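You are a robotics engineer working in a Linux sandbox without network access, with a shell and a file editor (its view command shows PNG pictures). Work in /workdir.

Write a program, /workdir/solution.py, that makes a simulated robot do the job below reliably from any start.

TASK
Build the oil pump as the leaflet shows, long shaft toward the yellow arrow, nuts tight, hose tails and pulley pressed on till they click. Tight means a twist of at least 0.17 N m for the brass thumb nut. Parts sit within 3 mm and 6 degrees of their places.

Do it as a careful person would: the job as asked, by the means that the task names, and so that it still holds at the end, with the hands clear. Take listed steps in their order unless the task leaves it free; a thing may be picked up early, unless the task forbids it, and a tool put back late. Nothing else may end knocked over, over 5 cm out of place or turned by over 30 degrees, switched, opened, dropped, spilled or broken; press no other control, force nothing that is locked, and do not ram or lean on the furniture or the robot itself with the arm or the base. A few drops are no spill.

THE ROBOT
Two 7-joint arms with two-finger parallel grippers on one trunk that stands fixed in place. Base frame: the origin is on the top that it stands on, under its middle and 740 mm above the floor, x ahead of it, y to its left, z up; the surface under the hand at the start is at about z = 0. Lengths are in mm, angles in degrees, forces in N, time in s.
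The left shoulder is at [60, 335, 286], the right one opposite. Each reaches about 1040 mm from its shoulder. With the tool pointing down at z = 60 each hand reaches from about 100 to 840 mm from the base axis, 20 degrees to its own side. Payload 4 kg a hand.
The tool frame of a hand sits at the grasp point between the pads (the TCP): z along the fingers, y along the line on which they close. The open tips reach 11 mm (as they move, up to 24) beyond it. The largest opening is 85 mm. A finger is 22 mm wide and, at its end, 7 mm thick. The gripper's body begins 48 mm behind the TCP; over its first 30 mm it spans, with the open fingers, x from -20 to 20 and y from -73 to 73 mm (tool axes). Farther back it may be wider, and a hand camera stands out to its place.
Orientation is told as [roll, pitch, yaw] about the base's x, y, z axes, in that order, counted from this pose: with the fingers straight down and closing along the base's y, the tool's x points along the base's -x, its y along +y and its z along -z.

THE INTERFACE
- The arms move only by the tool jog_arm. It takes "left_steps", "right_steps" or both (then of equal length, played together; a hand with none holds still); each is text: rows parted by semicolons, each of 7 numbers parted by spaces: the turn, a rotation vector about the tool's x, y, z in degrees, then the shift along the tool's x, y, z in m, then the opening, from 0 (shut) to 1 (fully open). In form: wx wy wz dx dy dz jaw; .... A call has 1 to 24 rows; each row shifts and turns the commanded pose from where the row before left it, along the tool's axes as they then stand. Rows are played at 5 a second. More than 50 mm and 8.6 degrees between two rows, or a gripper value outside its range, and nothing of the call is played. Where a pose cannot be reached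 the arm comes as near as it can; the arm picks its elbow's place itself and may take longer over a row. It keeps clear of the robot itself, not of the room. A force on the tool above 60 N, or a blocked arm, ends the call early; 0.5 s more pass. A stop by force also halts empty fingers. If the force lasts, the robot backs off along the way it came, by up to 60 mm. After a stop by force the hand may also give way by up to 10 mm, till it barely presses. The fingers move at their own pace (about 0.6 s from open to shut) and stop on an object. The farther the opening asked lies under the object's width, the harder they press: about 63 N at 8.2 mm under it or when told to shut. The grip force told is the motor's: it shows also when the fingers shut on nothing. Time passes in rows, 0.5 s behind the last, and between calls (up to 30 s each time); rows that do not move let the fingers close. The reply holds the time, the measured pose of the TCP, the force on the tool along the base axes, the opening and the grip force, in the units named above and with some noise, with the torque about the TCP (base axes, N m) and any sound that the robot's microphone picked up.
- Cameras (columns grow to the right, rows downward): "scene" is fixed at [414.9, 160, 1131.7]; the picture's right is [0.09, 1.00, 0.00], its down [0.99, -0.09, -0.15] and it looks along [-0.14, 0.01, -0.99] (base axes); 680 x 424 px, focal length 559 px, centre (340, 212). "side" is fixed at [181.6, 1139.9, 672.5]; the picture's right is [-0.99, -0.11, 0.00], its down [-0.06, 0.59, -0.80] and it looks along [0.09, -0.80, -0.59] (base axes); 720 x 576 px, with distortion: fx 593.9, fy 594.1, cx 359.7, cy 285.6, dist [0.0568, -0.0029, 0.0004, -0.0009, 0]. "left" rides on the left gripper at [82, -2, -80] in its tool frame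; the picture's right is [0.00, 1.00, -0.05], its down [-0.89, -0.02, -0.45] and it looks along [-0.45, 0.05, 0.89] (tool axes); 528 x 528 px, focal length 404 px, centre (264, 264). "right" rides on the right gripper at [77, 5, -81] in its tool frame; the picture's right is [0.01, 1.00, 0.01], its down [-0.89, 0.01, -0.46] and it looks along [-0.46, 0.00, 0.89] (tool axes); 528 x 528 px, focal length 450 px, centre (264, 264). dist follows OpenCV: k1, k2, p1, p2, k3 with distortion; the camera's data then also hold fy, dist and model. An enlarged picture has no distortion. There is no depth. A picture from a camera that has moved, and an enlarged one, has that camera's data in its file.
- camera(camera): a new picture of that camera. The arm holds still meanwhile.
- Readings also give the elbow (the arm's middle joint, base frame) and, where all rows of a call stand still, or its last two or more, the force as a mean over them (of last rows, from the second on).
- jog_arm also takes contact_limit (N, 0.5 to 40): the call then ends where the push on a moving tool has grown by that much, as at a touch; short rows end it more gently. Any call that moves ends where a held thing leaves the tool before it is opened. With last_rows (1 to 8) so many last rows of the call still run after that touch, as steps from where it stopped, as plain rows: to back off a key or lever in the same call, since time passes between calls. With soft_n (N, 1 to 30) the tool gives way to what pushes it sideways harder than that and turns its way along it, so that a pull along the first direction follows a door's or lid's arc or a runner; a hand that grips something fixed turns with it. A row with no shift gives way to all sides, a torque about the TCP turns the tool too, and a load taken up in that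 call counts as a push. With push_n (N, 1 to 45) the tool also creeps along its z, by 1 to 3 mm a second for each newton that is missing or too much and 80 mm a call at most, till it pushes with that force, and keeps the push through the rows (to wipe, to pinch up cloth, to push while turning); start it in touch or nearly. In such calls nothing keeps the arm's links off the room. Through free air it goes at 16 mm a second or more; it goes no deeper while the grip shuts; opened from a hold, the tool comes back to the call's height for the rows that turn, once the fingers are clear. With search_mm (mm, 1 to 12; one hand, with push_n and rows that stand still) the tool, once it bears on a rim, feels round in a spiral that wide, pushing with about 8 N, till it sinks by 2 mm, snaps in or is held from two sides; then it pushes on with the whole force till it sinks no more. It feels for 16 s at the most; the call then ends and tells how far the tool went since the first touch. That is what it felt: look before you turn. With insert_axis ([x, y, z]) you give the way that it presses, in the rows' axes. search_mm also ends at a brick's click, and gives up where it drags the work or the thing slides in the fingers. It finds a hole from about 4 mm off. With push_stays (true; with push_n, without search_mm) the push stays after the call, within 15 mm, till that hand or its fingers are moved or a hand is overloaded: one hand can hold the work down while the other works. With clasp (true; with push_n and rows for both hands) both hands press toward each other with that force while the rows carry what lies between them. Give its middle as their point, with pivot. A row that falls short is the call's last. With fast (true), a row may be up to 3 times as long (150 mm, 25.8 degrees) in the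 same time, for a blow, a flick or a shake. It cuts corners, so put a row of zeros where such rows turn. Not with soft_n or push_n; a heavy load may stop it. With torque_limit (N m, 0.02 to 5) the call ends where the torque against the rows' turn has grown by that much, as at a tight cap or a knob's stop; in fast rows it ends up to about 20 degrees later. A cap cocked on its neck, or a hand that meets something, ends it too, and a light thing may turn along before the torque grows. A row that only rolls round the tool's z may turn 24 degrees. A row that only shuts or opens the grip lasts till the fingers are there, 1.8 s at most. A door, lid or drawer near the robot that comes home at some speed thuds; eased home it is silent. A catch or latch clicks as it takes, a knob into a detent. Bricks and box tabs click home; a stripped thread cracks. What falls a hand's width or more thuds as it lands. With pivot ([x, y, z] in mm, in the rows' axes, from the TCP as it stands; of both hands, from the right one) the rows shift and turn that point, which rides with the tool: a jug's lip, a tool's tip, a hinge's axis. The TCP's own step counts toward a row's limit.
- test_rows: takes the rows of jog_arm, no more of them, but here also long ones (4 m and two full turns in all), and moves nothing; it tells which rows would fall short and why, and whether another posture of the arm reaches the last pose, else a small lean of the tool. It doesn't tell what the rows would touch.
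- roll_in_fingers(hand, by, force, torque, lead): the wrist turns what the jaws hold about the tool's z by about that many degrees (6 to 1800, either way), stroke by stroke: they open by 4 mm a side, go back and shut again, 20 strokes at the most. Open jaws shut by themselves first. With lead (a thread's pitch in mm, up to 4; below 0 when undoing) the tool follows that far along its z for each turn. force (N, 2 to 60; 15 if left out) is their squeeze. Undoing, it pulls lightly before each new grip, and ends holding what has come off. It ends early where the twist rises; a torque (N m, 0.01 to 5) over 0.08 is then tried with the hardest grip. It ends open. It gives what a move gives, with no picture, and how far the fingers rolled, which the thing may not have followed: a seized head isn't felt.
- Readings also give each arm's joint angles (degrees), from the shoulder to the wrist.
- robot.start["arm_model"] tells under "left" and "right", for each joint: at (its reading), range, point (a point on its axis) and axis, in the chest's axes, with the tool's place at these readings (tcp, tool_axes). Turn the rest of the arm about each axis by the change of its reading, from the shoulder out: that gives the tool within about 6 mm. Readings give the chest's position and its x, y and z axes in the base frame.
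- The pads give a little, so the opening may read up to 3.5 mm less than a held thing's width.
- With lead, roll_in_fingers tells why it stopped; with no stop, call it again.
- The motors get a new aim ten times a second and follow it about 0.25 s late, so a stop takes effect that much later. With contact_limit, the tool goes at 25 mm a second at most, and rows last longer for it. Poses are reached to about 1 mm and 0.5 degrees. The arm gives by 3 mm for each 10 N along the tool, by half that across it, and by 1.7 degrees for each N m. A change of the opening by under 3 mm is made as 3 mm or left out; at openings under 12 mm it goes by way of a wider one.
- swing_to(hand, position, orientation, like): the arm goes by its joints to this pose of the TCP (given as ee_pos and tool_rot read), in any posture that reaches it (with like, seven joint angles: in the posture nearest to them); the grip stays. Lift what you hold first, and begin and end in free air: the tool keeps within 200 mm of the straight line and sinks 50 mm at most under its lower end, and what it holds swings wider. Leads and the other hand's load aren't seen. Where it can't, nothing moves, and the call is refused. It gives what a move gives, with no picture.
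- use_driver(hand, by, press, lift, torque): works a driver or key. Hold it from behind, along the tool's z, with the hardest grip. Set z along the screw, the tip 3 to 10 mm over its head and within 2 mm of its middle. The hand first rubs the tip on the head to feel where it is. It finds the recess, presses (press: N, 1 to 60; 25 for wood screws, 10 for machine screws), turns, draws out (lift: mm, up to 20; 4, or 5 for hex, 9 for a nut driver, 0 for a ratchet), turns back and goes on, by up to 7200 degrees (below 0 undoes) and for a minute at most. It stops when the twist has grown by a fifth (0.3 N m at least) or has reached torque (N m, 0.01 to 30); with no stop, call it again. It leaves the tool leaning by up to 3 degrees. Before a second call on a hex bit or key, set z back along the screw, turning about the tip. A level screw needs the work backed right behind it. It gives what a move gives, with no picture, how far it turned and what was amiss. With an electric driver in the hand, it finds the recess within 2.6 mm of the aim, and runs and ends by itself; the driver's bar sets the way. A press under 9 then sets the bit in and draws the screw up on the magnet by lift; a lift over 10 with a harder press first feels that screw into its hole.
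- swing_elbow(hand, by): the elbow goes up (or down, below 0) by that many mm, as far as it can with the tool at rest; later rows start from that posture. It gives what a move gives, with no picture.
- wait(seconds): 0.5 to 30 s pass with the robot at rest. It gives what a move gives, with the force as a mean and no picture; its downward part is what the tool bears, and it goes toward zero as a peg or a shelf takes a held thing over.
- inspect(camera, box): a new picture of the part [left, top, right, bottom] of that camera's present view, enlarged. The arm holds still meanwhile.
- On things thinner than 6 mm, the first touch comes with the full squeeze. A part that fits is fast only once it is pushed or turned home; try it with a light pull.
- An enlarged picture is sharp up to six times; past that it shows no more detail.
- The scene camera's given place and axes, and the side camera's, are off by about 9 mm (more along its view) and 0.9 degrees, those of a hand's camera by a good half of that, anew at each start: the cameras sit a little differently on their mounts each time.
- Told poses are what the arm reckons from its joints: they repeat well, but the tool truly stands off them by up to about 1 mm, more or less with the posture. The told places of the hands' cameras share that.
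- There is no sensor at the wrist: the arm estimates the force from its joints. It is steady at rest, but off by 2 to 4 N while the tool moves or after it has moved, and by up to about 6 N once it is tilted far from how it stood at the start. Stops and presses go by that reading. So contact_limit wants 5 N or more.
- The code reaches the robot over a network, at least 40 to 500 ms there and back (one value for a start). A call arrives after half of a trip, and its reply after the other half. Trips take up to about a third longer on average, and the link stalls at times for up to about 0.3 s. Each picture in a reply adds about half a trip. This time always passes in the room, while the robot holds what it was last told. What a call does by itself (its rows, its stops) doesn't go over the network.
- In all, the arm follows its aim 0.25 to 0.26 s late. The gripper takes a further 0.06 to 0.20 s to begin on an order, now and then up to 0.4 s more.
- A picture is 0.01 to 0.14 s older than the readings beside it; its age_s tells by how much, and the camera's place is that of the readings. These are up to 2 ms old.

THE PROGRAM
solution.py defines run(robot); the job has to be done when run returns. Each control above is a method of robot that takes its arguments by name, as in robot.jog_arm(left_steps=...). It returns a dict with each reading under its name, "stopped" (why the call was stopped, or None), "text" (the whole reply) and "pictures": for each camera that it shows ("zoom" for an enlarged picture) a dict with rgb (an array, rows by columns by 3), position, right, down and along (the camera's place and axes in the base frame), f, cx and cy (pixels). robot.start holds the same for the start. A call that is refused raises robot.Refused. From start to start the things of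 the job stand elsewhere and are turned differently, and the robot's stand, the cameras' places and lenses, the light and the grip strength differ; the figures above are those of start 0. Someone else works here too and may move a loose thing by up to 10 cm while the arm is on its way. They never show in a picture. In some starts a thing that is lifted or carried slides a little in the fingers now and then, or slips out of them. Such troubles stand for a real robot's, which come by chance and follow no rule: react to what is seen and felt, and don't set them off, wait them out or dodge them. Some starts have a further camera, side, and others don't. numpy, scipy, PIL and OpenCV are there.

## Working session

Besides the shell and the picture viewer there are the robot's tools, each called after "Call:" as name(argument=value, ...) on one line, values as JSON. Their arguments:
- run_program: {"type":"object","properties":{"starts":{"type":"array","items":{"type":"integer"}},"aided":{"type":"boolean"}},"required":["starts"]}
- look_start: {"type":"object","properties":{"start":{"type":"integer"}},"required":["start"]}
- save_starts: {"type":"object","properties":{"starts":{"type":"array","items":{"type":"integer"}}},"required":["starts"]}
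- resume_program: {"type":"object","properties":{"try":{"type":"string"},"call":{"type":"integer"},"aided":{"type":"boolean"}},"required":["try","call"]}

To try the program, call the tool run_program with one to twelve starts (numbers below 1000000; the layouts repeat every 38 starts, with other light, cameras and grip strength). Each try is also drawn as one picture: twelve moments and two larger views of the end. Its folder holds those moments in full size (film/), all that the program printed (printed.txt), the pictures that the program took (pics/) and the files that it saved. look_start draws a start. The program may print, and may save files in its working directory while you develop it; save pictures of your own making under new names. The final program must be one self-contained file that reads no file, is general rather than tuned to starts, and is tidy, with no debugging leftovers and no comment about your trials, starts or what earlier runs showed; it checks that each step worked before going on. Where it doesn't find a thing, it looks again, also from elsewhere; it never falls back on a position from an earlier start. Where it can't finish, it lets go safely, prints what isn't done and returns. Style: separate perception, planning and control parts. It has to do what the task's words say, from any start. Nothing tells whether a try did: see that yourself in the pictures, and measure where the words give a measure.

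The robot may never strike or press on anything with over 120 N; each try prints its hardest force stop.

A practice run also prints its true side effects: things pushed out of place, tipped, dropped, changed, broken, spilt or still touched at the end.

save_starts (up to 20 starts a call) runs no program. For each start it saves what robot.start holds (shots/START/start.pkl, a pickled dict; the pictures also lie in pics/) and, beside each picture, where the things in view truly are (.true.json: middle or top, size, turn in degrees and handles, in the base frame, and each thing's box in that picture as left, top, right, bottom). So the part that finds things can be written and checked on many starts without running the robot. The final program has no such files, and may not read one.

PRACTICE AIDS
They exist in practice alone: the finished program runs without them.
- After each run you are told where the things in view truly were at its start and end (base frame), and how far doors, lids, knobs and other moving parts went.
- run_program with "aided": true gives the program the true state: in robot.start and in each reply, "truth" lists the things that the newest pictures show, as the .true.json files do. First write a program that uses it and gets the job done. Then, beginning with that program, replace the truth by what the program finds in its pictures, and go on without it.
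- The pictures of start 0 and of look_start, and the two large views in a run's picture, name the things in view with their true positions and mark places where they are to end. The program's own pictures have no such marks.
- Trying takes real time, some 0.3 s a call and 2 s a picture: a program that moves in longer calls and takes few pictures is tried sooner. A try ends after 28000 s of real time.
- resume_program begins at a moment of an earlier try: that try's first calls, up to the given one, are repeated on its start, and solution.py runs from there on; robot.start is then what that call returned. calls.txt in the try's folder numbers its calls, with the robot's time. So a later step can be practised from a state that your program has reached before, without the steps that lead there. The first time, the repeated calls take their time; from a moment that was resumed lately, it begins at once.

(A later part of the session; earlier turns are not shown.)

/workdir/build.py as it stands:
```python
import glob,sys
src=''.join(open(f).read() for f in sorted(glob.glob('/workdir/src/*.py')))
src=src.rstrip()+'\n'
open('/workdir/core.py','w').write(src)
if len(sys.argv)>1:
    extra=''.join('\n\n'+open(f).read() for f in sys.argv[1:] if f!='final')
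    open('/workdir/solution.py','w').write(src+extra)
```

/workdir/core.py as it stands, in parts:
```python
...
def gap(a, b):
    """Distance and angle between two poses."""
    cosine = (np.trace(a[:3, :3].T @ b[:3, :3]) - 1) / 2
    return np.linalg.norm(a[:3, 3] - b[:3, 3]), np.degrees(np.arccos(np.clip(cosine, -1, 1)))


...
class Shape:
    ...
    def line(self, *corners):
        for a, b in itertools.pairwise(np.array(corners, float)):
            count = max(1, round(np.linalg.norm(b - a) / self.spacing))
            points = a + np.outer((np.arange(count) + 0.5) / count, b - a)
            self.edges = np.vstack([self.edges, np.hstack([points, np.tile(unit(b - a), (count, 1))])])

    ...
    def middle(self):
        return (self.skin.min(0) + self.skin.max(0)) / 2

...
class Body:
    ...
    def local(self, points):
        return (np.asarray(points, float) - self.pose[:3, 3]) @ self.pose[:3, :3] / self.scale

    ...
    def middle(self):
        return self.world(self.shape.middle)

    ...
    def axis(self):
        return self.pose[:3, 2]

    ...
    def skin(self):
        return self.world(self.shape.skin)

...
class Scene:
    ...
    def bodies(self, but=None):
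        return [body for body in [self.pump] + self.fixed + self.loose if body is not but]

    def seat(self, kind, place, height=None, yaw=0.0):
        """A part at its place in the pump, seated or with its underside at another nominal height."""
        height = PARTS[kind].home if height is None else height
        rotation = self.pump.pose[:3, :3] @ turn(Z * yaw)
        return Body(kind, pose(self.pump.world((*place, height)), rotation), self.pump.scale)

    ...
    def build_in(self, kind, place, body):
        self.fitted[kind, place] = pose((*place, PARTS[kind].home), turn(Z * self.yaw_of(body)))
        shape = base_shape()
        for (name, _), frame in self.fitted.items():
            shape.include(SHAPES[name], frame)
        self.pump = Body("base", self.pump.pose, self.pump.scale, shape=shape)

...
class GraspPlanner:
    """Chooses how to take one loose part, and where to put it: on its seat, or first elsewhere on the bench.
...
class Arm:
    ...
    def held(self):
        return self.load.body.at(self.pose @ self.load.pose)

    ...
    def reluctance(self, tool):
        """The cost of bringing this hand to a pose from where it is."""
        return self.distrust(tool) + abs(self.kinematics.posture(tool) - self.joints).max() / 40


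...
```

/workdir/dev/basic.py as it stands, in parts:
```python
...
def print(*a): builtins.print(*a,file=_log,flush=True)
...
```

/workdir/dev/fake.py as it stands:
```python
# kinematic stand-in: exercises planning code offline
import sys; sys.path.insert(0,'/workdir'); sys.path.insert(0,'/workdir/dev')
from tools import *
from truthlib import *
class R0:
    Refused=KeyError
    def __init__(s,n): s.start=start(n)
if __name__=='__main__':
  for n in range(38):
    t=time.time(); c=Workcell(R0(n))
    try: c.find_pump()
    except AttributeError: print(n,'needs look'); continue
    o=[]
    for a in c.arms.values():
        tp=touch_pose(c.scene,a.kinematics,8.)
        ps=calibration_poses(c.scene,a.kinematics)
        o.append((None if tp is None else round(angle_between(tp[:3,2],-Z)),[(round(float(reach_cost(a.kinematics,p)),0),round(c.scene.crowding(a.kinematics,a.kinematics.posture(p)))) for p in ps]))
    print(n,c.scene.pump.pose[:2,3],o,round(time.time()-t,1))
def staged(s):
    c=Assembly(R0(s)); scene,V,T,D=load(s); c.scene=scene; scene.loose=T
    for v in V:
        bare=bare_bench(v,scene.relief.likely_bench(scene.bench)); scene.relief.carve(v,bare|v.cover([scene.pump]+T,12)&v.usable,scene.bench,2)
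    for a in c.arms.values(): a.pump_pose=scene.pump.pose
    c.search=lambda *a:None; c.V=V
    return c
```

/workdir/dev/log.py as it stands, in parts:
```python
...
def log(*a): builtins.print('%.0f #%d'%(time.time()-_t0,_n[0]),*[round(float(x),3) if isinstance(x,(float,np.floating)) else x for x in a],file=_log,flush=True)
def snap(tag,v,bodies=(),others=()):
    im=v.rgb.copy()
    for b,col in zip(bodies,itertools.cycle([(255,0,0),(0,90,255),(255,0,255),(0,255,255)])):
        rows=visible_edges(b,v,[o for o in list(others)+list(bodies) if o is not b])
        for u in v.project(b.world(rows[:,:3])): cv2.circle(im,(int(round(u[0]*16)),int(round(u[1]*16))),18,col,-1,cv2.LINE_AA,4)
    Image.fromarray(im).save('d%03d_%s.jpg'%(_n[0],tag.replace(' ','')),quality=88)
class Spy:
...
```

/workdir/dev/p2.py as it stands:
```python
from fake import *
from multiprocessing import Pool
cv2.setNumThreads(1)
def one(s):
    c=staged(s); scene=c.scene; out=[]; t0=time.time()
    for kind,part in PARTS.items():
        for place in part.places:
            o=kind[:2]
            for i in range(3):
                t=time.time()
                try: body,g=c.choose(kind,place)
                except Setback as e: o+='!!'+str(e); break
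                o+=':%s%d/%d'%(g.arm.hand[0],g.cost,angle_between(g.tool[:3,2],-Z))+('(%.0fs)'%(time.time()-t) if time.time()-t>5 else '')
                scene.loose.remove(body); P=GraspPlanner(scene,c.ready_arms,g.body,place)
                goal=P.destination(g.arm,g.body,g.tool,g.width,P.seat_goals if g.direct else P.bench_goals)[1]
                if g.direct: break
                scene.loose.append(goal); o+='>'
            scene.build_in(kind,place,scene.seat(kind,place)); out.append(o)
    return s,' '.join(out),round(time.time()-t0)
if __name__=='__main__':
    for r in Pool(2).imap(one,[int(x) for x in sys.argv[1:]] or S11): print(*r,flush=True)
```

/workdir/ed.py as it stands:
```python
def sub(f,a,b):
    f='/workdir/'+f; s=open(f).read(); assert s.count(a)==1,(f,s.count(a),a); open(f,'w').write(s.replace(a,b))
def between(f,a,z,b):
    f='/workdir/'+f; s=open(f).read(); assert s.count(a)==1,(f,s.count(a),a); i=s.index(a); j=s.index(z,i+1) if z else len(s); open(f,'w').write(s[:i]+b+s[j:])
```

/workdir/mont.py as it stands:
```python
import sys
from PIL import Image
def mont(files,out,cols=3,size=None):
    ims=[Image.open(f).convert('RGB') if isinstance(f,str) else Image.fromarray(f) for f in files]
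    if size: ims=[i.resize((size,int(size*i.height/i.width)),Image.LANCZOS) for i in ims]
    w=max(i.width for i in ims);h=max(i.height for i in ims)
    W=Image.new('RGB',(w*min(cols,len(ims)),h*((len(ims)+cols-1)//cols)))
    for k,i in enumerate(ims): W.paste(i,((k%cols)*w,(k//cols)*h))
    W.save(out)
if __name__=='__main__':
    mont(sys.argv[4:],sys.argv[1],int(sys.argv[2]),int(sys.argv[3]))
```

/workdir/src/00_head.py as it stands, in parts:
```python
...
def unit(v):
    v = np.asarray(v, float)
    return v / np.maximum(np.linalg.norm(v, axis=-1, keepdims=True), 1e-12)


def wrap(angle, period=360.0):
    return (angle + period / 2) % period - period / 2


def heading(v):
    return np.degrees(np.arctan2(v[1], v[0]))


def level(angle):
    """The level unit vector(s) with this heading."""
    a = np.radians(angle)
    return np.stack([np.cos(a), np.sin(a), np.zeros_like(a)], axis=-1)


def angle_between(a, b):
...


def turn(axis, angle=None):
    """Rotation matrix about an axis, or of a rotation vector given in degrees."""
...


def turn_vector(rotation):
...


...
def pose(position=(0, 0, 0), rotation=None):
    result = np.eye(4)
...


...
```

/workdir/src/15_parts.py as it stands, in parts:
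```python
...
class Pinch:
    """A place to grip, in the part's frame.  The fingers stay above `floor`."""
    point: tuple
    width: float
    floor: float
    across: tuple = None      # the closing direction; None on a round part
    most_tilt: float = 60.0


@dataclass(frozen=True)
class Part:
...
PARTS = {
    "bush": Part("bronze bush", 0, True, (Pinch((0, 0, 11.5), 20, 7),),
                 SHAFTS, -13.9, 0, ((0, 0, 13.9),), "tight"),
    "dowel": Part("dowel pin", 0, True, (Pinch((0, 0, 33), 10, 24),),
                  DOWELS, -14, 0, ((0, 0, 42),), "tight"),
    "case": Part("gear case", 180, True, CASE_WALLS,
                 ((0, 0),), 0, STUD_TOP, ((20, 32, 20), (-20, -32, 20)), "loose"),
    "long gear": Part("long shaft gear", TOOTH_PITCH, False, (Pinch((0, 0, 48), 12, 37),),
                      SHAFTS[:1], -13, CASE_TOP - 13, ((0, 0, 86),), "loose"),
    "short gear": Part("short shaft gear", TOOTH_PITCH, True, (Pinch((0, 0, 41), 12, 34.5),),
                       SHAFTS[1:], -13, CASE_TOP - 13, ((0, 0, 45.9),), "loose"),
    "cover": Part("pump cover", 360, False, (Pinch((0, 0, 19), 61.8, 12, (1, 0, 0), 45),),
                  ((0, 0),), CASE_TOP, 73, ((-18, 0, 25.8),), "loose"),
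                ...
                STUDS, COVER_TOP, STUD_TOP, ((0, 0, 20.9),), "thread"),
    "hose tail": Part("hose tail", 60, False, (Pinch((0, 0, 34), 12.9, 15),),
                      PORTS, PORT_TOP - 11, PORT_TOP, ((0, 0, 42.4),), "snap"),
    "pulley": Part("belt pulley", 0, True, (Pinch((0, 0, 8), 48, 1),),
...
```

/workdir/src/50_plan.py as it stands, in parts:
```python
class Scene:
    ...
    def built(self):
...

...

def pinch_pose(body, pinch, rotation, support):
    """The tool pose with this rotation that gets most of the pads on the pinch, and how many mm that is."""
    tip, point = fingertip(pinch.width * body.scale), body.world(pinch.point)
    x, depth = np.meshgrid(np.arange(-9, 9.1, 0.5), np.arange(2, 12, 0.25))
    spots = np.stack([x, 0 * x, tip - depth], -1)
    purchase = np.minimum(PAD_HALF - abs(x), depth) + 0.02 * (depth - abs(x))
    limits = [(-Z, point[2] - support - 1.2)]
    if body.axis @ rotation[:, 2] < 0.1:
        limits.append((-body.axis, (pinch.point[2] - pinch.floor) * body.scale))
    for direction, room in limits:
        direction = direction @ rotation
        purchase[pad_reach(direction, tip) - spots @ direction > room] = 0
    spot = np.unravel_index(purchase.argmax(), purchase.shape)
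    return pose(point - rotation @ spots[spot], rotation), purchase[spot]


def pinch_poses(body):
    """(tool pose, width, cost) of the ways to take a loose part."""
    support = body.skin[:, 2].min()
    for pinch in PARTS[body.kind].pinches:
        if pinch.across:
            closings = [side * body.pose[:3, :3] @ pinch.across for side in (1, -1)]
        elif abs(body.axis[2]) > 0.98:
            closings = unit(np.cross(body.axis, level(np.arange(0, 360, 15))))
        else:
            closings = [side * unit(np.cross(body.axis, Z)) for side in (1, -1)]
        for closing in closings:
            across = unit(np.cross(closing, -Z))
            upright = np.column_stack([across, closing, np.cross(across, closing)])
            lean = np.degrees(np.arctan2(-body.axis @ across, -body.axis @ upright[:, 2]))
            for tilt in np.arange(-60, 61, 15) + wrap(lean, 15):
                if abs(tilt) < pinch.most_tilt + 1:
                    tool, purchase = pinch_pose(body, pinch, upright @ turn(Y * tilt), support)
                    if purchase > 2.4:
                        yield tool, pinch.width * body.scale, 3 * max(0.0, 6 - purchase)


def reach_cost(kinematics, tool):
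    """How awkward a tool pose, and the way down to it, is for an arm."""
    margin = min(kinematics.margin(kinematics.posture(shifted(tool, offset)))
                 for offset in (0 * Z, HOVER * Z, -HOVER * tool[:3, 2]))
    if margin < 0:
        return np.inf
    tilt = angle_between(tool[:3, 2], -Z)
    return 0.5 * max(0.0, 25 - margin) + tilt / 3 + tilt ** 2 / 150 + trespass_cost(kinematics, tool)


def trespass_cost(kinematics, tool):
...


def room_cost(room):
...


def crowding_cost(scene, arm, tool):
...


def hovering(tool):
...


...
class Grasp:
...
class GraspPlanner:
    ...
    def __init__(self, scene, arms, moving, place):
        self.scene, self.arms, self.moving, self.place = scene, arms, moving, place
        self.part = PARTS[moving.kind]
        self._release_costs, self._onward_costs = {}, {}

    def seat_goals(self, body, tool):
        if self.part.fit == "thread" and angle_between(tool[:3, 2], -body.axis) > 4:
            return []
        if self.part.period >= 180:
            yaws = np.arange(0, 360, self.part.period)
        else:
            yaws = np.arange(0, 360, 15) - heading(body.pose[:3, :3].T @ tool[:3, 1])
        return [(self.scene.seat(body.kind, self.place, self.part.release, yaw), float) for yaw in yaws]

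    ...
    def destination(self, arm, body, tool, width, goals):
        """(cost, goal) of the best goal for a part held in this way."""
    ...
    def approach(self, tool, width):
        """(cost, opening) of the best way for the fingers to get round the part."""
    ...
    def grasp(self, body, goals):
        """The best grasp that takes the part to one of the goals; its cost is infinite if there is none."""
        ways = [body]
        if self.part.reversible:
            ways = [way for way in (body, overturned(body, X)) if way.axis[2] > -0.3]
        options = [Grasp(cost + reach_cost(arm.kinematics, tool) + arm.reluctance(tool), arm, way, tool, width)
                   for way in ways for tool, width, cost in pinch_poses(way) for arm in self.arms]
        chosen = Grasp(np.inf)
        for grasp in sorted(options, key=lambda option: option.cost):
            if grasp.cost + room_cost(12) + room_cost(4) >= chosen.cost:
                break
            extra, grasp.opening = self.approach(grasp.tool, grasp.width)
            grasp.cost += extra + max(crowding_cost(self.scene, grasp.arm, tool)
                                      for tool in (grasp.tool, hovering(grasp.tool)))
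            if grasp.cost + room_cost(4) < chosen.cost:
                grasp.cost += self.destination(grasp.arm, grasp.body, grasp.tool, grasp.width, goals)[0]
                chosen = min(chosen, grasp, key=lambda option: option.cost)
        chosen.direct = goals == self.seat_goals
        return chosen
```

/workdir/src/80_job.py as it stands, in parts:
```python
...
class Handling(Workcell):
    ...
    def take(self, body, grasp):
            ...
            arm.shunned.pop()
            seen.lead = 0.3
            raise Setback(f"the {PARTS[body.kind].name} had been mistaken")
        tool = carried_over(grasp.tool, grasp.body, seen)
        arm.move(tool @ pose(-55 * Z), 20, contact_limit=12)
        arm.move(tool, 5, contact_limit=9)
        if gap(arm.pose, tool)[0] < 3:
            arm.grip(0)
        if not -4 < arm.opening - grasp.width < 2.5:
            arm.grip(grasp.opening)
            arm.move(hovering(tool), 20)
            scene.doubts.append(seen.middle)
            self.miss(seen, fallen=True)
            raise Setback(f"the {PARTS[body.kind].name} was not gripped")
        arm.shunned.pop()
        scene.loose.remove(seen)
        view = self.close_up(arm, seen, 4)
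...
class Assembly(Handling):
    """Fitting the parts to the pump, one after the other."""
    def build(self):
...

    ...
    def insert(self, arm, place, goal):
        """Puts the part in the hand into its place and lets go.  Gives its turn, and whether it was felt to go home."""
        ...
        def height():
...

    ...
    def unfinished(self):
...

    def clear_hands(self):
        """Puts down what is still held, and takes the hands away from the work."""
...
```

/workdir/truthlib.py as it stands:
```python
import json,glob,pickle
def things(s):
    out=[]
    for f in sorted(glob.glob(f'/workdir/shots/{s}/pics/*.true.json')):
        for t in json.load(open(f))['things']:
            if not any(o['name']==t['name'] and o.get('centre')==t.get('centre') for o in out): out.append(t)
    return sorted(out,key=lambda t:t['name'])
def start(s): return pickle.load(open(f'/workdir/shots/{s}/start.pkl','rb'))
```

View /workdir/v/a.png

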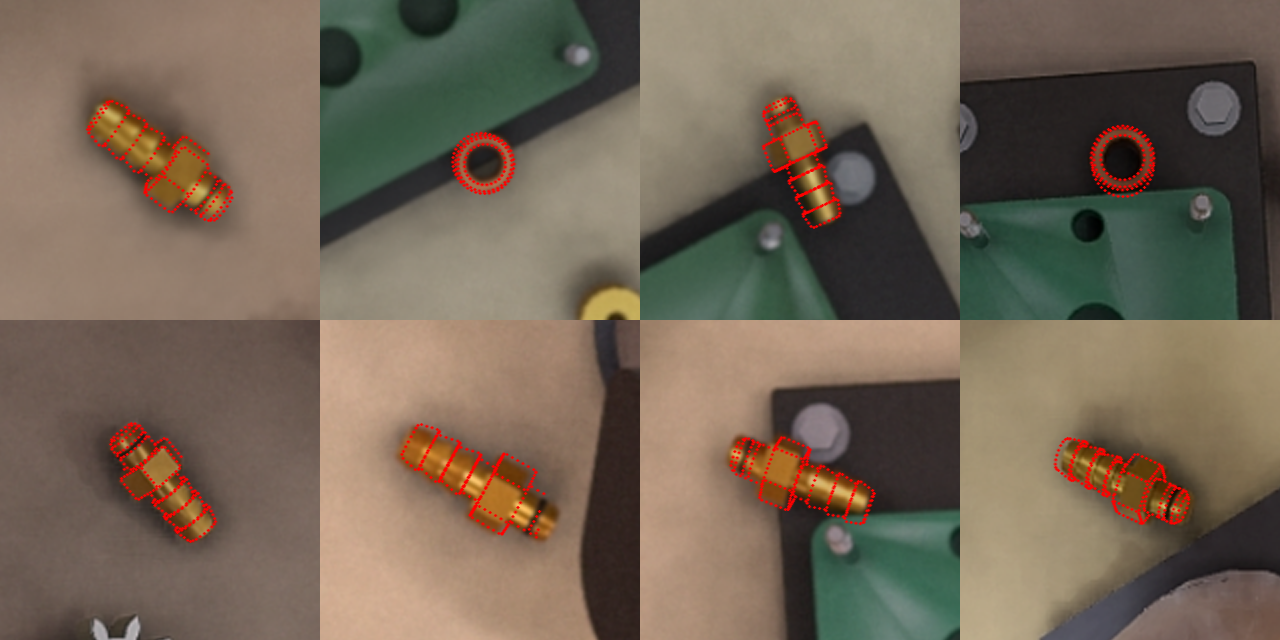

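```bash
cd /workdir && export OMP_NUM_THREADS=1 && python3 - <<'E'
from ed import *
sub('src/15_parts.py','(Pinch((0, 0, 34), 12.9, 15),),','(Pinch((0, 0, 34), 12.9, 21.5), Pinch((0, 0, 15.5), 18.5, -np.inf, None, 22)),')
sub('src/15_parts.py','''Part("hose tail", 60, False, (Pinch''','''Part("hose tail", 60, False,
                      (Pinch''')
f='src/50_plan.py'
sub(f,'''def pinch_pose(body, pinch, rotation, support):
    """The tool pose with this rotation that gets most of the pads on the pinch, and how many mm that is."""''','''def pinch_pose(body, pinch, rotation, support, aside):
    """The tool pose with this rotation that gets most of the pads on the pinch, and how many mm that is.

    `aside` is the range of the pinch's distance from the pads' middle line.
    """''')
sub(f,'np.meshgrid(np.arange(-9, 9.1, 0.5), np.arange(2, 12, 0.25))','np.meshgrid(np.arange(aside[0], aside[1] + 0.1, 0.5), np.arange(2, 12, 0.25))')
sub(f,'    if body.axis @ rotation[:, 2] < 0.1:\n        limits.append((-body.axis, (pinch.point[2] - pinch.floor) * body.scale))\n','''    if body.axis @ rotation[:, 2] < 0.2:
        limits.append((-body.axis, (pinch.point[2] - pinch.floor) * body.scale))
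    elif pinch.floor > 0 and body.kind != "nut":
        purchase *= 0
''')
sub(f,'def pinch_poses(body):','def pinch_poses(body, aside):')
sub(f,'upright @ turn(Y * tilt), support)','upright @ turn(Y * tilt), support, aside)')
sub(f,'3 * max(0.0, 6 - purchase)','3 * max(0.0, 6 - purchase) + 30 * (pinch.floor < 0)')
between(f,'        options = [Grasp(cost + reach_cost','        chosen.direct','''        chosen = Grasp(np.inf)
        for aside, dearer in (((-9, 9), 0), ((-9, -6), 12), ((6, 9), 12)):
            if dearer and (chosen.cost < 60 or body is not self.moving):
                break
            options = [Grasp(cost + dearer + reach_cost(arm.kinematics, tool) + arm.reluctance(tool), arm, way, tool, width)
                       for way in ways for tool, width, cost in pinch_poses(way, aside) for arm in self.arms]
            for grasp in sorted(options, key=lambda option: option.cost):
                if grasp.cost + room_cost(12) + room_cost(4) >= chosen.cost:
                    break
                extra, grasp.opening = self.approach(grasp.tool, grasp.width)
                grasp.cost += extra + max(crowding_cost(self.scene, grasp.arm, tool)
                                          for tool in (grasp.tool, hovering(grasp.tool)))
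                if grasp.cost + room_cost(4) < chosen.cost:
                    grasp.cost += self.destination(grasp.arm, grasp.body, grasp.tool, grasp.width, goals)[0]
                    chosen = min(chosen, grasp, key=lambda option: option.cost)
''')
E
python3 build.py; cd dev; timeout 570 python3 p2.py
```

```text
2 bu:l33/0 bu:l95/44 do:l84/14 do:l98/0 ca:r23/0 lo:l14/0 sh:r41/0 co:l22/0 nu:r17/0 nu:r37/0 nu:r44/0 nu:l75/29>:l14/0 ho:r130/6(13s)>:l97/51 ho:r190/8(7s)>:l90/51 pu:r16/0 47
3 bu:r19/0 bu:r19/0 do:l56/0 do:l61/0 ca:l19/0 lo:r24/0 sh:l52/10 co:r20/0 nu:l25/0 nu:r47/0 nu:l60/14(7s)>:l20/0 nu:l85/29>:l19/0 ho:l193/21(17s) ho:r154/36(7s) pu:l37/14 48
5 bu:r21/0 bu:l45/0 do:r43/0 do:r60/0 ca:l51/0 lo:r15/0 sh:r33/0 co:r49/0 nu:l15/0 nu:r50/0 nu:l25/0 nu:l50/14>:r14/0 ho:r132/21 ho!!no hose tail was within reach pu:r24/0 23
10 bu:r30/0 bu:r30/0 do:r30/0 do:r29/0 ca:l29/0 lo:l81/44 sh:r57/0 co:l44/14 nu:l49/0(9s)>:r34/0 nu:l24/0 nu:l36/0 nu:l87/29>:r27/0 ho:r96/36 ho:l165/6>:l92/36 pu:r24/0 36
11 bu:l20/0 bu:l46/0 do:l51/0 do:l55/0 ca:l16/0 lo:l14/0 sh:r17/0 co:r69/14 nu:r15/0 nu:r25/0 nu:l27/0 nu:r51/0 ho:l98/51 ho:l171/8(5s)>:r90/51 pu:l48/14 21
13 bu:r52/14 bu:r88/29 do:r38/0 do:r53/14 ca:l36/0 lo:r25/0 sh:r28/0 co:l43/0 nu:l21/0 nu:r24/0 nu:l14/0 nu:l45/0 ho:r125/21(8s) ho:r131/6>:r95/51 pu:r61/29 26
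18 bu:r32/0 bu:l45/0 do:r57/14 do:r64/14 ca:l15/0 lo:r15/0 sh:l14/0 co:r40/0 nu:l15/0 nu:r16/0 nu:l27/0 nu:l51/0 ho:r122/21(17s) ho:l241/21(8s) pu:r51/29 34
19 bu:l23/0 bu:l68/0 do:r66/14 do:r77/14 ca:r30/0 lo:l19/0 sh:l30/0 co:l23/0 nu:l20/0 nu:l22/0 nu:l31/0 nu:r43/0 ho:l125/21(5s) ho!!no hose tail was within reach pu:r29/0 20
24 bu:r20/0 bu:l50/0 do:l70/0 do:l95/0 ca:r40/0 lo!!no long shaft gear was within reach sh:r84/14 co:r33/0 nu:l26/0 nu:l16/0 nu:r50/0 nu:l58/14>:r16/0 ho:r114/21 ho:l122/36 pu:r16/0 23
25 bu:r36/0 bu:l34/0 do:l71/0 do:l83/0 ca:r49/0 lo:r14/0 sh:r15/0 co:r21/0 nu:r19/0 nu:r19/0 nu:r34/0 nu:l58/14>:l15/0 ho:l195/21>:l98/36 ho!!no hose tail was within reach pu:r60/29 24
34 bu:l20/0 bu:l58/29 do:r98/29 do:r121/29 ca:l16/0 lo:l14/0 sh:r74/45 co:l23/0 nu:r18/0 nu:r38/0 nu:l45/0 nu:r53/0 ho:r138/21(18s) ho:l118/6(11s)>:r93/36 pu:l17/0 60
36 bu:l39/0 bu:l69/0 do:l51/0 do:l77/0 ca:r39/0 lo:r18/0 sh:r21/0 co:l19/0 nu:r21/0 nu:l21/0 nu:r23/0 nu:l114/14>:l15/0 ho:l212/21(10s) ho:r234/36 pu:r16/0 29
```

```bash
cd /workdir/dev && export OMP_NUM_THREADS=1 && cat > p3.py <<'E'
from fake import *
ims=[]
for s,kind in eval(sys.argv[1]):
    c=staged(s); scene=c.scene
    for k in PARTS:
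        if k==kind: break
        scene.loose=[b for b in scene.loose if b.kind!=k]
        for p in PARTS[k].places: scene.build_in(k,p,scene.seat(k,p))
    h=scene.relief.height; im=cv2.applyColorMap(np.clip(h*.8,0,255).astype(np.uint8),cv2.COLORMAP_VIRIDIS)[...,::-1]; im=cv2.resize(im,None,fx=3,fy=3,interpolation=0)
    for b in scene.bodies():
        cv2.polylines(im,[cv2.convexHull((((b.skin[:,:2]-scene.relief.grid.corner)/10+.5)*3)[:,::-1].astype(np.int32))],True,(255,0,0) if b.kind==kind else (255,255,255),1)
    ims.append(im[40:380])
    for b in [b for b in scene.loose if b.kind==kind]:
        P=GraspPlanner(scene,c.ready_arms,b,PARTS[kind].places[-1])
        opts=[(cost,reach_cost(a.kinematics,t),P.approach(t,w)[0],crowding_cost(scene,a,t),P.destination(a,b,t,w,P.seat_goals)[0]) for aside in ((-9,9),(-9,-6),(6,9)) for t,w,cost in pinch_poses(b,aside) for a in c.ready_arms if np.isfinite(reach_cost(a.kinematics,t)) and (kind!='dowel' or t[2,2]<-.99)]
        print(s,kind,b.middle.round(),len(opts),'direct',np.round(min(opts,key=lambda o:np.minimum(o,999).sum())),'any',np.round(min(opts,key=lambda o:np.minimum(o[:4],999).sum())))
mont(ims,'/workdir/v/a.png',2,660)
E
python3 p3.py "[(2,'dowel'),(5,'hose tail'),(19,'hose tail'),(25,'hose tail'),(18,'hose tail'),(24,'long gear')]"
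```

```text
2 dowel [ 230. -322.   17.] 42 direct [ 3. 16.  7. 49. 10.] any [ 3. 16.  7. 49. 10.]Traceback (most recent call last):
  File "/workdir/dev/p3.py", line 16, in <module>
    print(s,kind,b.middle.round(),len(opts),'direct',np.round(min(opts,key=lambda o:np.minimum(o,999).sum())),'any',np.round(min(opts,key=lambda o:np.minimum(o[:4],999).sum())))
                                                              ~~~^^^^^^^^^^^^^^^^^^^^^^^^^^^^^^^^^^^^^^^^^^^
ValueError: min() iterable argument is empty
```

View /workdir/v/a.png

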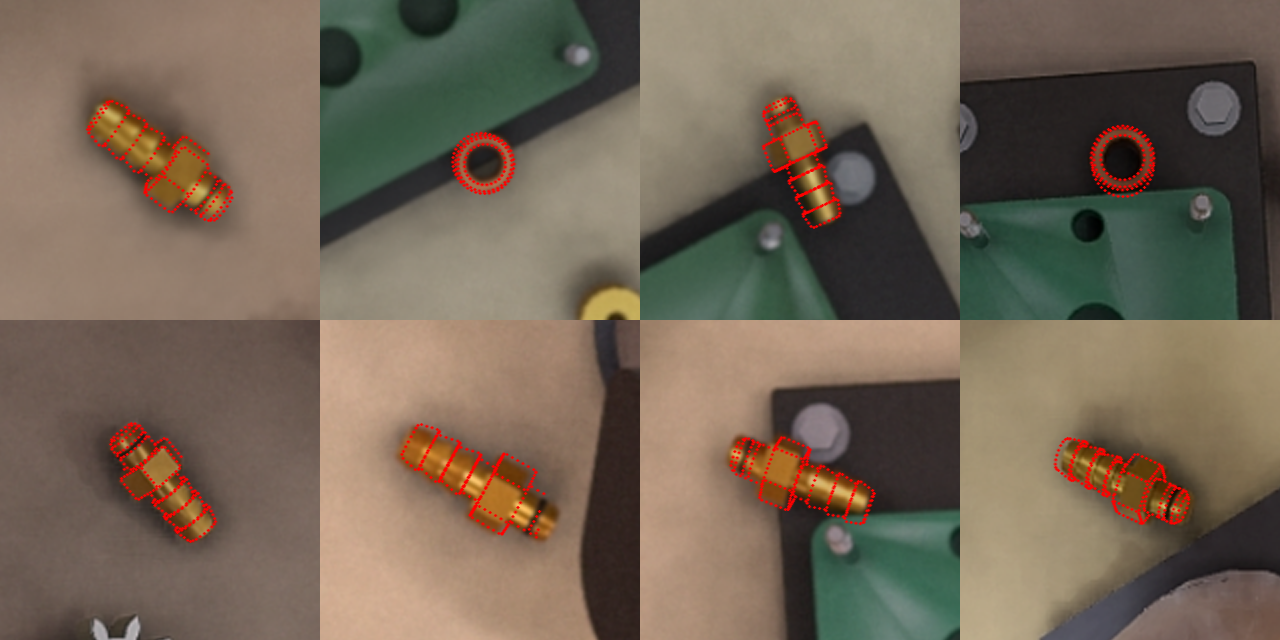

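```bash
cd /workdir/dev && export OMP_NUM_THREADS=1 && sed -i 's/t\[2,2\]<-.99/t[2,2]<-.95/' p3.py && python3 p3.py "[(2,'dowel'),(5,'hose tail'),(19,'hose tail'),(25,'hose tail'),(18,'hose tail'),(24,'long gear')]"; python3 -c "
from tools import *
print([ (t['name'],t.get('size'),t.get('yaw')) for t in things(2) if 'block' in t['name']], set(t['name'] for s in range(38) for t in things(s)))"
```

```text
2 dowel [ 230. -322.   17.] 89 direct [ 3. 16.  7. 49. 10.] any [ 3. 16.  7. 49. 10.]
2 dowel [ 228. -365.   17.] 33 direct [ 0. 21.  3. 36. 18.] any [ 0. 21.  3. 36. 18.]
5 hose tail [ 751. -284.    6.] 13 direct [ 7. 10.  3. 23. 98.] any [ 3.  2.  3.  9. inf]
[] {'bronze bush', 'oil pump leaflet', 'short shaft gear', 'pump cover', 'parts block', 'dowel pin', 'hose tail', 'belt pulley', 'gear case', 'brass thumb nut', 'jerrycan cap', 'small jerrycan', 'long shaft gear'}Traceback (most recent call last):
  File "/workdir/dev/p3.py", line 16, in <module>
    print(s,kind,b.middle.round(),len(opts),'direct',np.round(min(opts,key=lambda o:np.minimum(o,999).sum())),'any',np.round(min(opts,key=lambda o:np.minimum(o[:4],999).sum())))
                                                              ~~~^^^^^^^^^^^^^^^^^^^^^^^^^^^^^^^^^^^^^^^^^^^
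ValueError: min() iterable argument is empty
```

```bash
cd /workdir && export OMP_NUM_THREADS=1 && python3 - <<'E'
from ed import *
f='src/15_parts.py'
sub(f,'''    most_tilt: float = 60.0
''','''    most_tilt: float = 60.0
    shoulder: float = 0.0     # radius of what sticks out under the floor
    surcharge: float = 0.0
''')
sub(f,'(Pinch((0, 0, 34), 12.9, 21.5), Pinch((0, 0, 15.5), 18.5, -np.inf, None, 22)),','(Pinch((0, 0, 34), 12.9, 21, shoulder=10),\n                       Pinch((0, 0, 15.5), 18.5, -np.inf, most_tilt=40, surcharge=30)),')
sub(f,'''False, (Pinch((0, 0, 48), 12, 37),),''','''False,
                      (Pinch((0, 0, 48), 12, 37, shoulder=22), Pinch((0, 0, 64), 12, 37, shoulder=22, surcharge=10)),''')
sub(f,'(Pinch((0, 0, 41), 12, 34.5),)','(Pinch((0, 0, 41), 12, 34.5, shoulder=22),)')
sub(f,'''False, (Pinch((0, 0, 19), 61.8, 12, (1, 0, 0), 45),),''','''False,
                  (Pinch((0, 0, 19), 61.8, 12, (1, 0, 0), 45, 45), Pinch((-18, 0, 20), 25.8, 14, (0, 1, 0), 30, 60, 40)),''')
f='src/50_plan.py'
between(f,'    limits = [(-Z, point[2]','    for direction, room in limits','''    limits = [(-Z, point[2] - support - 1.2 - (pinch.width / 2 + 10) * abs(rotation[2, 1]))]
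    beneath = 90 - angle_between(body.axis, rotation[:, 2])
    if beneath < 5 or pinch.shoulder:
        overhang = pinch.shoulder * np.tan(np.radians(np.clip(beneath, 0, 80)))
        limits.append((-body.axis, (pinch.point[2] - pinch.floor - overhang) * body.scale))
''')
between(f,'        if pinch.across:','def reach_cost','''        cants = (0, -5, 5, -10, 10)
        if pinch.across:
            closings = [side * body.pose[:3, :3] @ pinch.across for side in (1, -1)]
        elif abs(body.axis[2]) > 0.98:
            closings, cants = unit(np.cross(body.axis, level(np.arange(0, 360, 15)))), (0,)
        else:
            closings = [side * unit(np.cross(body.axis, Z)) for side in (1, -1)]
        for closing, cant in itertools.product(closings, cants):
            across = unit(np.cross(closing, -Z))
            upright = np.column_stack([across, closing, np.cross(across, closing)])
            lean = np.degrees(np.arctan2(-body.axis @ across, -body.axis @ upright[:, 2]))
            canted = turn(across if pinch.across else body.axis, cant) @ upright
            cost = pinch.surcharge + abs(cant) * (8 if pinch.across else 3)
            for tilt in np.arange(-60, 61, 15) + wrap(lean, 15):
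                if abs(tilt) < pinch.most_tilt + 1:
                    tool, purchase = pinch_pose(body, pinch, canted @ turn(Y * tilt), support, aside)
                    if purchase > 2.4:
                        yield tool, pinch.width * body.scale, cost + 3 * max(0.0, 6 - purchase)


''')
sub(f,'''    return 0.5 * max(0.0, 25 - margin) + tilt / 3 + tilt ** 2 / 150 + trespass_cost(kinematics, tool)''','''    return (0.5 * max(0.0, 25 - margin) + tilt / 3 + tilt ** 2 / 150 + 6 * max(0.0, tilt - 61)
            + trespass_cost(kinematics, tool))''')
E
python3 build.py; cd dev; timeout 570 python3 p2.py 5 19 24 25 36 3
```

```text
5 bu:r21/0 bu:l45/0 do:r43/0 do:r60/0 ca:l51/0 lo:r15/0 sh:r33/0 co:r49/0 nu:l15/0 nu:r50/0 nu:l25/0 nu:l50/14>:r14/0 ho:r178/36(44s) ho:r151/10(25s)>:r93/36 pu:r24/0 109
19 bu:l23/0 bu:l68/0 do:r66/14 do:r77/14 ca:r30/0 lo:l19/0 sh:l30/0 co:l23/0 nu:l20/0 nu:l22/0 nu:l31/0 nu:r43/0 ho:l101/36 ho:r218/39(10s)>:l97/36 pu:r29/0 38
24 bu:r20/0 bu:l50/0 do:l70/0 do:l95/0 ca:r40/0 lo:r152/2(16s)>:l98/48 sh:r84/14 co:r33/0 nu:l26/0 nu:l16/0 nu:r50/0 nu:l58/14>:r16/0 ho:l125/36(48s) ho:l121/6(29s)>:r94/51 pu:r16/0 138
25 bu:r36/0 bu:l34/0 do:l71/0 do:l83/0 ca:r49/0 lo:r14/0 sh:r15/0 co:r21/0 nu:r19/0 nu:r19/0 nu:r34/0 nu:l58/14>:l15/0 ho:l196/21(31s)>:l99/36(6s) ho!!no hose tail was within reach pu:r60/29 72
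36 bu:l39/0 bu:l69/0 do:l51/0 do:l77/0 ca:r39/0 lo:r18/0 sh:r21/0 co:l19/0 nu:r21/0 nu:l21/0 nu:r23/0 nu:l114/14>:l15/0 ho:l138/8(59s)>:r87/51 ho:r234/36(13s) pu:r16/0 112
3 bu:r19/0 bu:r19/0 do:l56/0 do:l61/0 ca:l19/0 lo:r24/0 sh:l52/10 co:r20/0 nu:l25/0 nu:r47/0 nu:l60/14(8s)>:l20/0 nu:l85/29>:l19/0 ho:r195/36(85s) ho:l136/8(55s)>:r85/51 pu:l37/14 189
```

```bash
cd /workdir && export OMP_NUM_THREADS=1 && python3 - <<'E'
from ed import *
f='src/15_parts.py'
sub(f,'most_tilt=40, surcharge=30)),','most_tilt=40, surcharge=30),\n                       Pinch((0, 0, 3.5), 18.5, -np.inf, most_tilt=10, surcharge=60)),')
sub('src/80_job.py','if not -4 < arm.opening - grasp.width < 2.5:','if not 0.52 * grasp.width < arm.opening < grasp.width + 3:')
f='src/50_plan.py'
sub(f,'''def pinch_poses(body, aside):
    """(tool pose, width, cost) of the ways to take a loose part."""''','''def pinch_poses(body, aside, dearest):
    """(tool pose, width, cost) of the ways to take a loose part, up to a surcharge."""''')
sub(f,'if abs(tilt) < pinch.most_tilt + 1:','if abs(tilt) < pinch.most_tilt + 1 and cost <= dearest:')
between(f,'        for aside, dearer in','            for grasp in sorted','''        for aside, dearer in (((-9, 9), 0), ((-9, -6), 12), ((6, 9), 12)):
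            if dearer and (chosen.cost < least + 50 or not at_present):
                break
            options = [Grasp(cost + dearer + reach_cost(arm.kinematics, tool) + arm.reluctance(tool), arm, way, tool, width)
                       for way in ways for tool, width, cost in pinch_poses(way, aside, 100 * at_present)
                       for arm in self.arms]
''')
sub(f,'        chosen = Grasp(np.inf)\n','''        chosen, at_present = Grasp(np.inf), body is self.moving
        least = room_cost(4) if goals == self.seat_goals else 85 if body.kind == "hose tail" else 20
''')
sub(f,'if grasp.cost + room_cost(12) + room_cost(4) >= chosen.cost:','if grasp.cost + room_cost(12) + least >= chosen.cost:')
sub(f,'''                extra, grasp.opening = self.approach(grasp.tool, grasp.width)
                grasp.cost += extra + max(crowding_cost(self.scene, grasp.arm, tool)
                                          for tool in (grasp.tool, hovering(grasp.tool)))
                if grasp.cost + room_cost(4) < chosen.cost:
''','''                if goals == self.seat_goals and angle_between(grasp.tool[:3, 2], -grasp.body.axis) > self.most_skew:
                    continue
                extra, grasp.opening = self.approach(grasp.tool, grasp.width)
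                grasp.cost += extra + max(crowding_cost(self.scene, grasp.arm, tool)
                                          for tool in (grasp.tool, hovering(grasp.tool)))
                if grasp.cost + least < chosen.cost:
''')
sub(f,'if self.part.fit == "thread" and angle_between(tool[:3, 2], -body.axis) > 4:','if angle_between(tool[:3, 2], -body.axis) > self.most_skew:')
sub(f,'''        self.part = PARTS[moving.kind]
''','''        self.part = PARTS[moving.kind]
        self.most_skew = 4 if self.part.fit == "thread" else 80      # of the fingers against the part's axis
''')
E
python3 build.py; cd dev; timeout 570 python3 p2.py 25 3
cat > trace.py <<'E'
def pack(v): return dict(rgb=cv2.imencode('.png',v.rgb)[1],f=v.f,centre=v.centre,told=v.told,pose=v.pose,usable=np.packbits(v.usable))
def pb(b): return (b.kind,b.pose,b.scale,b.score)
def keep(tag,v,**k): pickle.dump(dict(view=pack(v),**k),open('k%03d_%s.pkl'%(_n[0],tag.replace(' ','')),'wb'))
JOB=[None]
def hook(owner,name,before=None,after=None):
    g=owner if isinstance(owner,dict) else None; f=g[name] if g else getattr(owner,name)
    def w(*a,**k):
        t=time.time()
        try: before and before(*a,**k)
        except Exception: log('HOOK',traceback.format_exc())
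        r=f(*a,**k)
        try: after and after(r,*a,**k)
        except Exception: log('HOOK',traceback.format_exc())
        return r
    if g: g[name]=w
    else: setattr(owner,name,w)
G=globals()
def st(): s=JOB[0].scene; return dict(pump=pb(s.pump),loose=[pb(b) for b in s.loose],fitted=dict(s.fitted),upset=set(s.upset))
def _rec(r,b,v,o): log('recognise',b.kind,'->',r.kind,r.middle-b.middle,'ang',gap(r.pose,b.pose)[1],'tilt',angle_between(r.axis,Z),'score',r.score); snap(b.kind+'_loose',v,[r],o); keep('loose',v,b=pb(b),r=pb(r),**st())
hook(G,'recognise',after=_rec)
def _held(r,b,v,o,tool,slid):
    log('held',slid,(r.middle-b.middle)@tool[:3,:3],turn_vector(r.pose[:3,:3]@b.pose[:3,:3].T)@tool[:3,:3],'score',r.score); snap(b.kind+'_held',v,[r],o); keep('held',v,b=pb(b),r=pb(r),tool=tool,**st())
hook(G,'measure_held',after=_held)
def _pump(r,p,v,o): log('pump',p.local(r.pose[:3,3]),'score',r.score); snap('pump',v,[r],o)
hook(G,'measure_pump',after=_pump)
def _seat(r,b,v,o): log('seated',b.kind,rel(b.pose,r.pose),'score',r.score); snap(b.kind+'_seat',v,[r],o); keep('seat',v,b=pb(b),r=pb(r),**st())
hook(G,'measure_seated',after=_seat)
hook(Finder,'update',before=lambda f:keep('watch',f.view,height=f.scene.relief.height.astype(np.int16),**st()),after=lambda r,f:(log('found',[(b.kind[:2],*b.middle[:2].round().astype(int).tolist()) for b in f.scene.loose]),snap('watch',f.view,f.scene.loose)))
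hook(Workcell,'calibrate',after=lambda r,c,a,s:log('calibrated',a.hand,c.scene.pump.pose[:3,3],heading(c.scene.pump.pose[:,0]),c.scene.pump.scale,c.scene.pump.score))
def _fit(j,kind,place):
    log('=====',kind,place)
    arms={h:{k:v for k,v in vars(a).items() if k not in('robot','kinematics','lens','load')} for h,a in j.arms.items()}
    pickle.dump(dict(arms=arms,last=j.last_used.hand,height=j.scene.relief.height.astype(np.int16),bench=j.scene.relief.bench,n=_n[0],**st()),open('s%03d_%s.pkl'%(_n[0],kind.replace(' ','')),'wb'))
hook(Assembly,'fit',before=_fit)
hook(Handling,'choose',after=lambda r,j,k,p:log('chosen',r[1].arm.hand,'cost',r[1].cost,'direct',r[1].direct,'open',r[1].opening,'width',r[1].width,'tilt',angle_between(r[1].tool[:3,2],-Z),r[0].middle))
hook(Assembly,'lower_in',after=lambda r,j,a,*_:log('lowered',r,j.scene.pump.local(a.held().pose[:3,3])))
hook(Assembly,'press_on',after=lambda r,*_:log('felt rise',r))
hook(Handling,'put_down',before=lambda *_:log('put down'))
def print(*a): log('PRINT',*a); builtins.print(*a)
def run(robot):
    try:
        pickle.dump(robot.start,open('start.pkl','wb'))
        robot=Spy(robot); job=JOB[0]=Assembly(robot)
        try: job.build(); print('The oil pump is built.')
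        except (Setback,robot.Refused) as e: print('Stopped:',e,len(job.unfinished()))
        job.clear_hands()
    except Exception: log(traceback.format_exc()); builtins.print('CRASH')
E
cd .. && python3 build.py dev/log.py dev/trace.py && python3 -c "
import os; os.chdir('/tmp'); import sys; sys.path.insert(0,'/workdir'); import solution"
```

```text
25 bu:r36/0 bu:l34/0 do:l71/0 do:l83/0 ca:r49/0 lo:r14/0 sh:r15/0 co:r21/0 nu:r19/0 nu:r19/0 nu:r34/0 nu:l58/14>:l15/0 ho:l196/21(13s)>:l99/36 ho:r199/7(10s)>:l87/51 pu:r60/29 43
3 bu:r19/0 bu:r19/0 do:l56/0 do:l61/0 ca:l19/0 lo:r24/0 sh:l52/10 co:r20/0 nu:l25/0 nu:r47/0 nu:l60/14(5s)>:l20/0 nu:l85/29>:l19/0 ho:r195/36(10s) ho:l136/8(7s)>:r85/51 pu:l37/14 40
```

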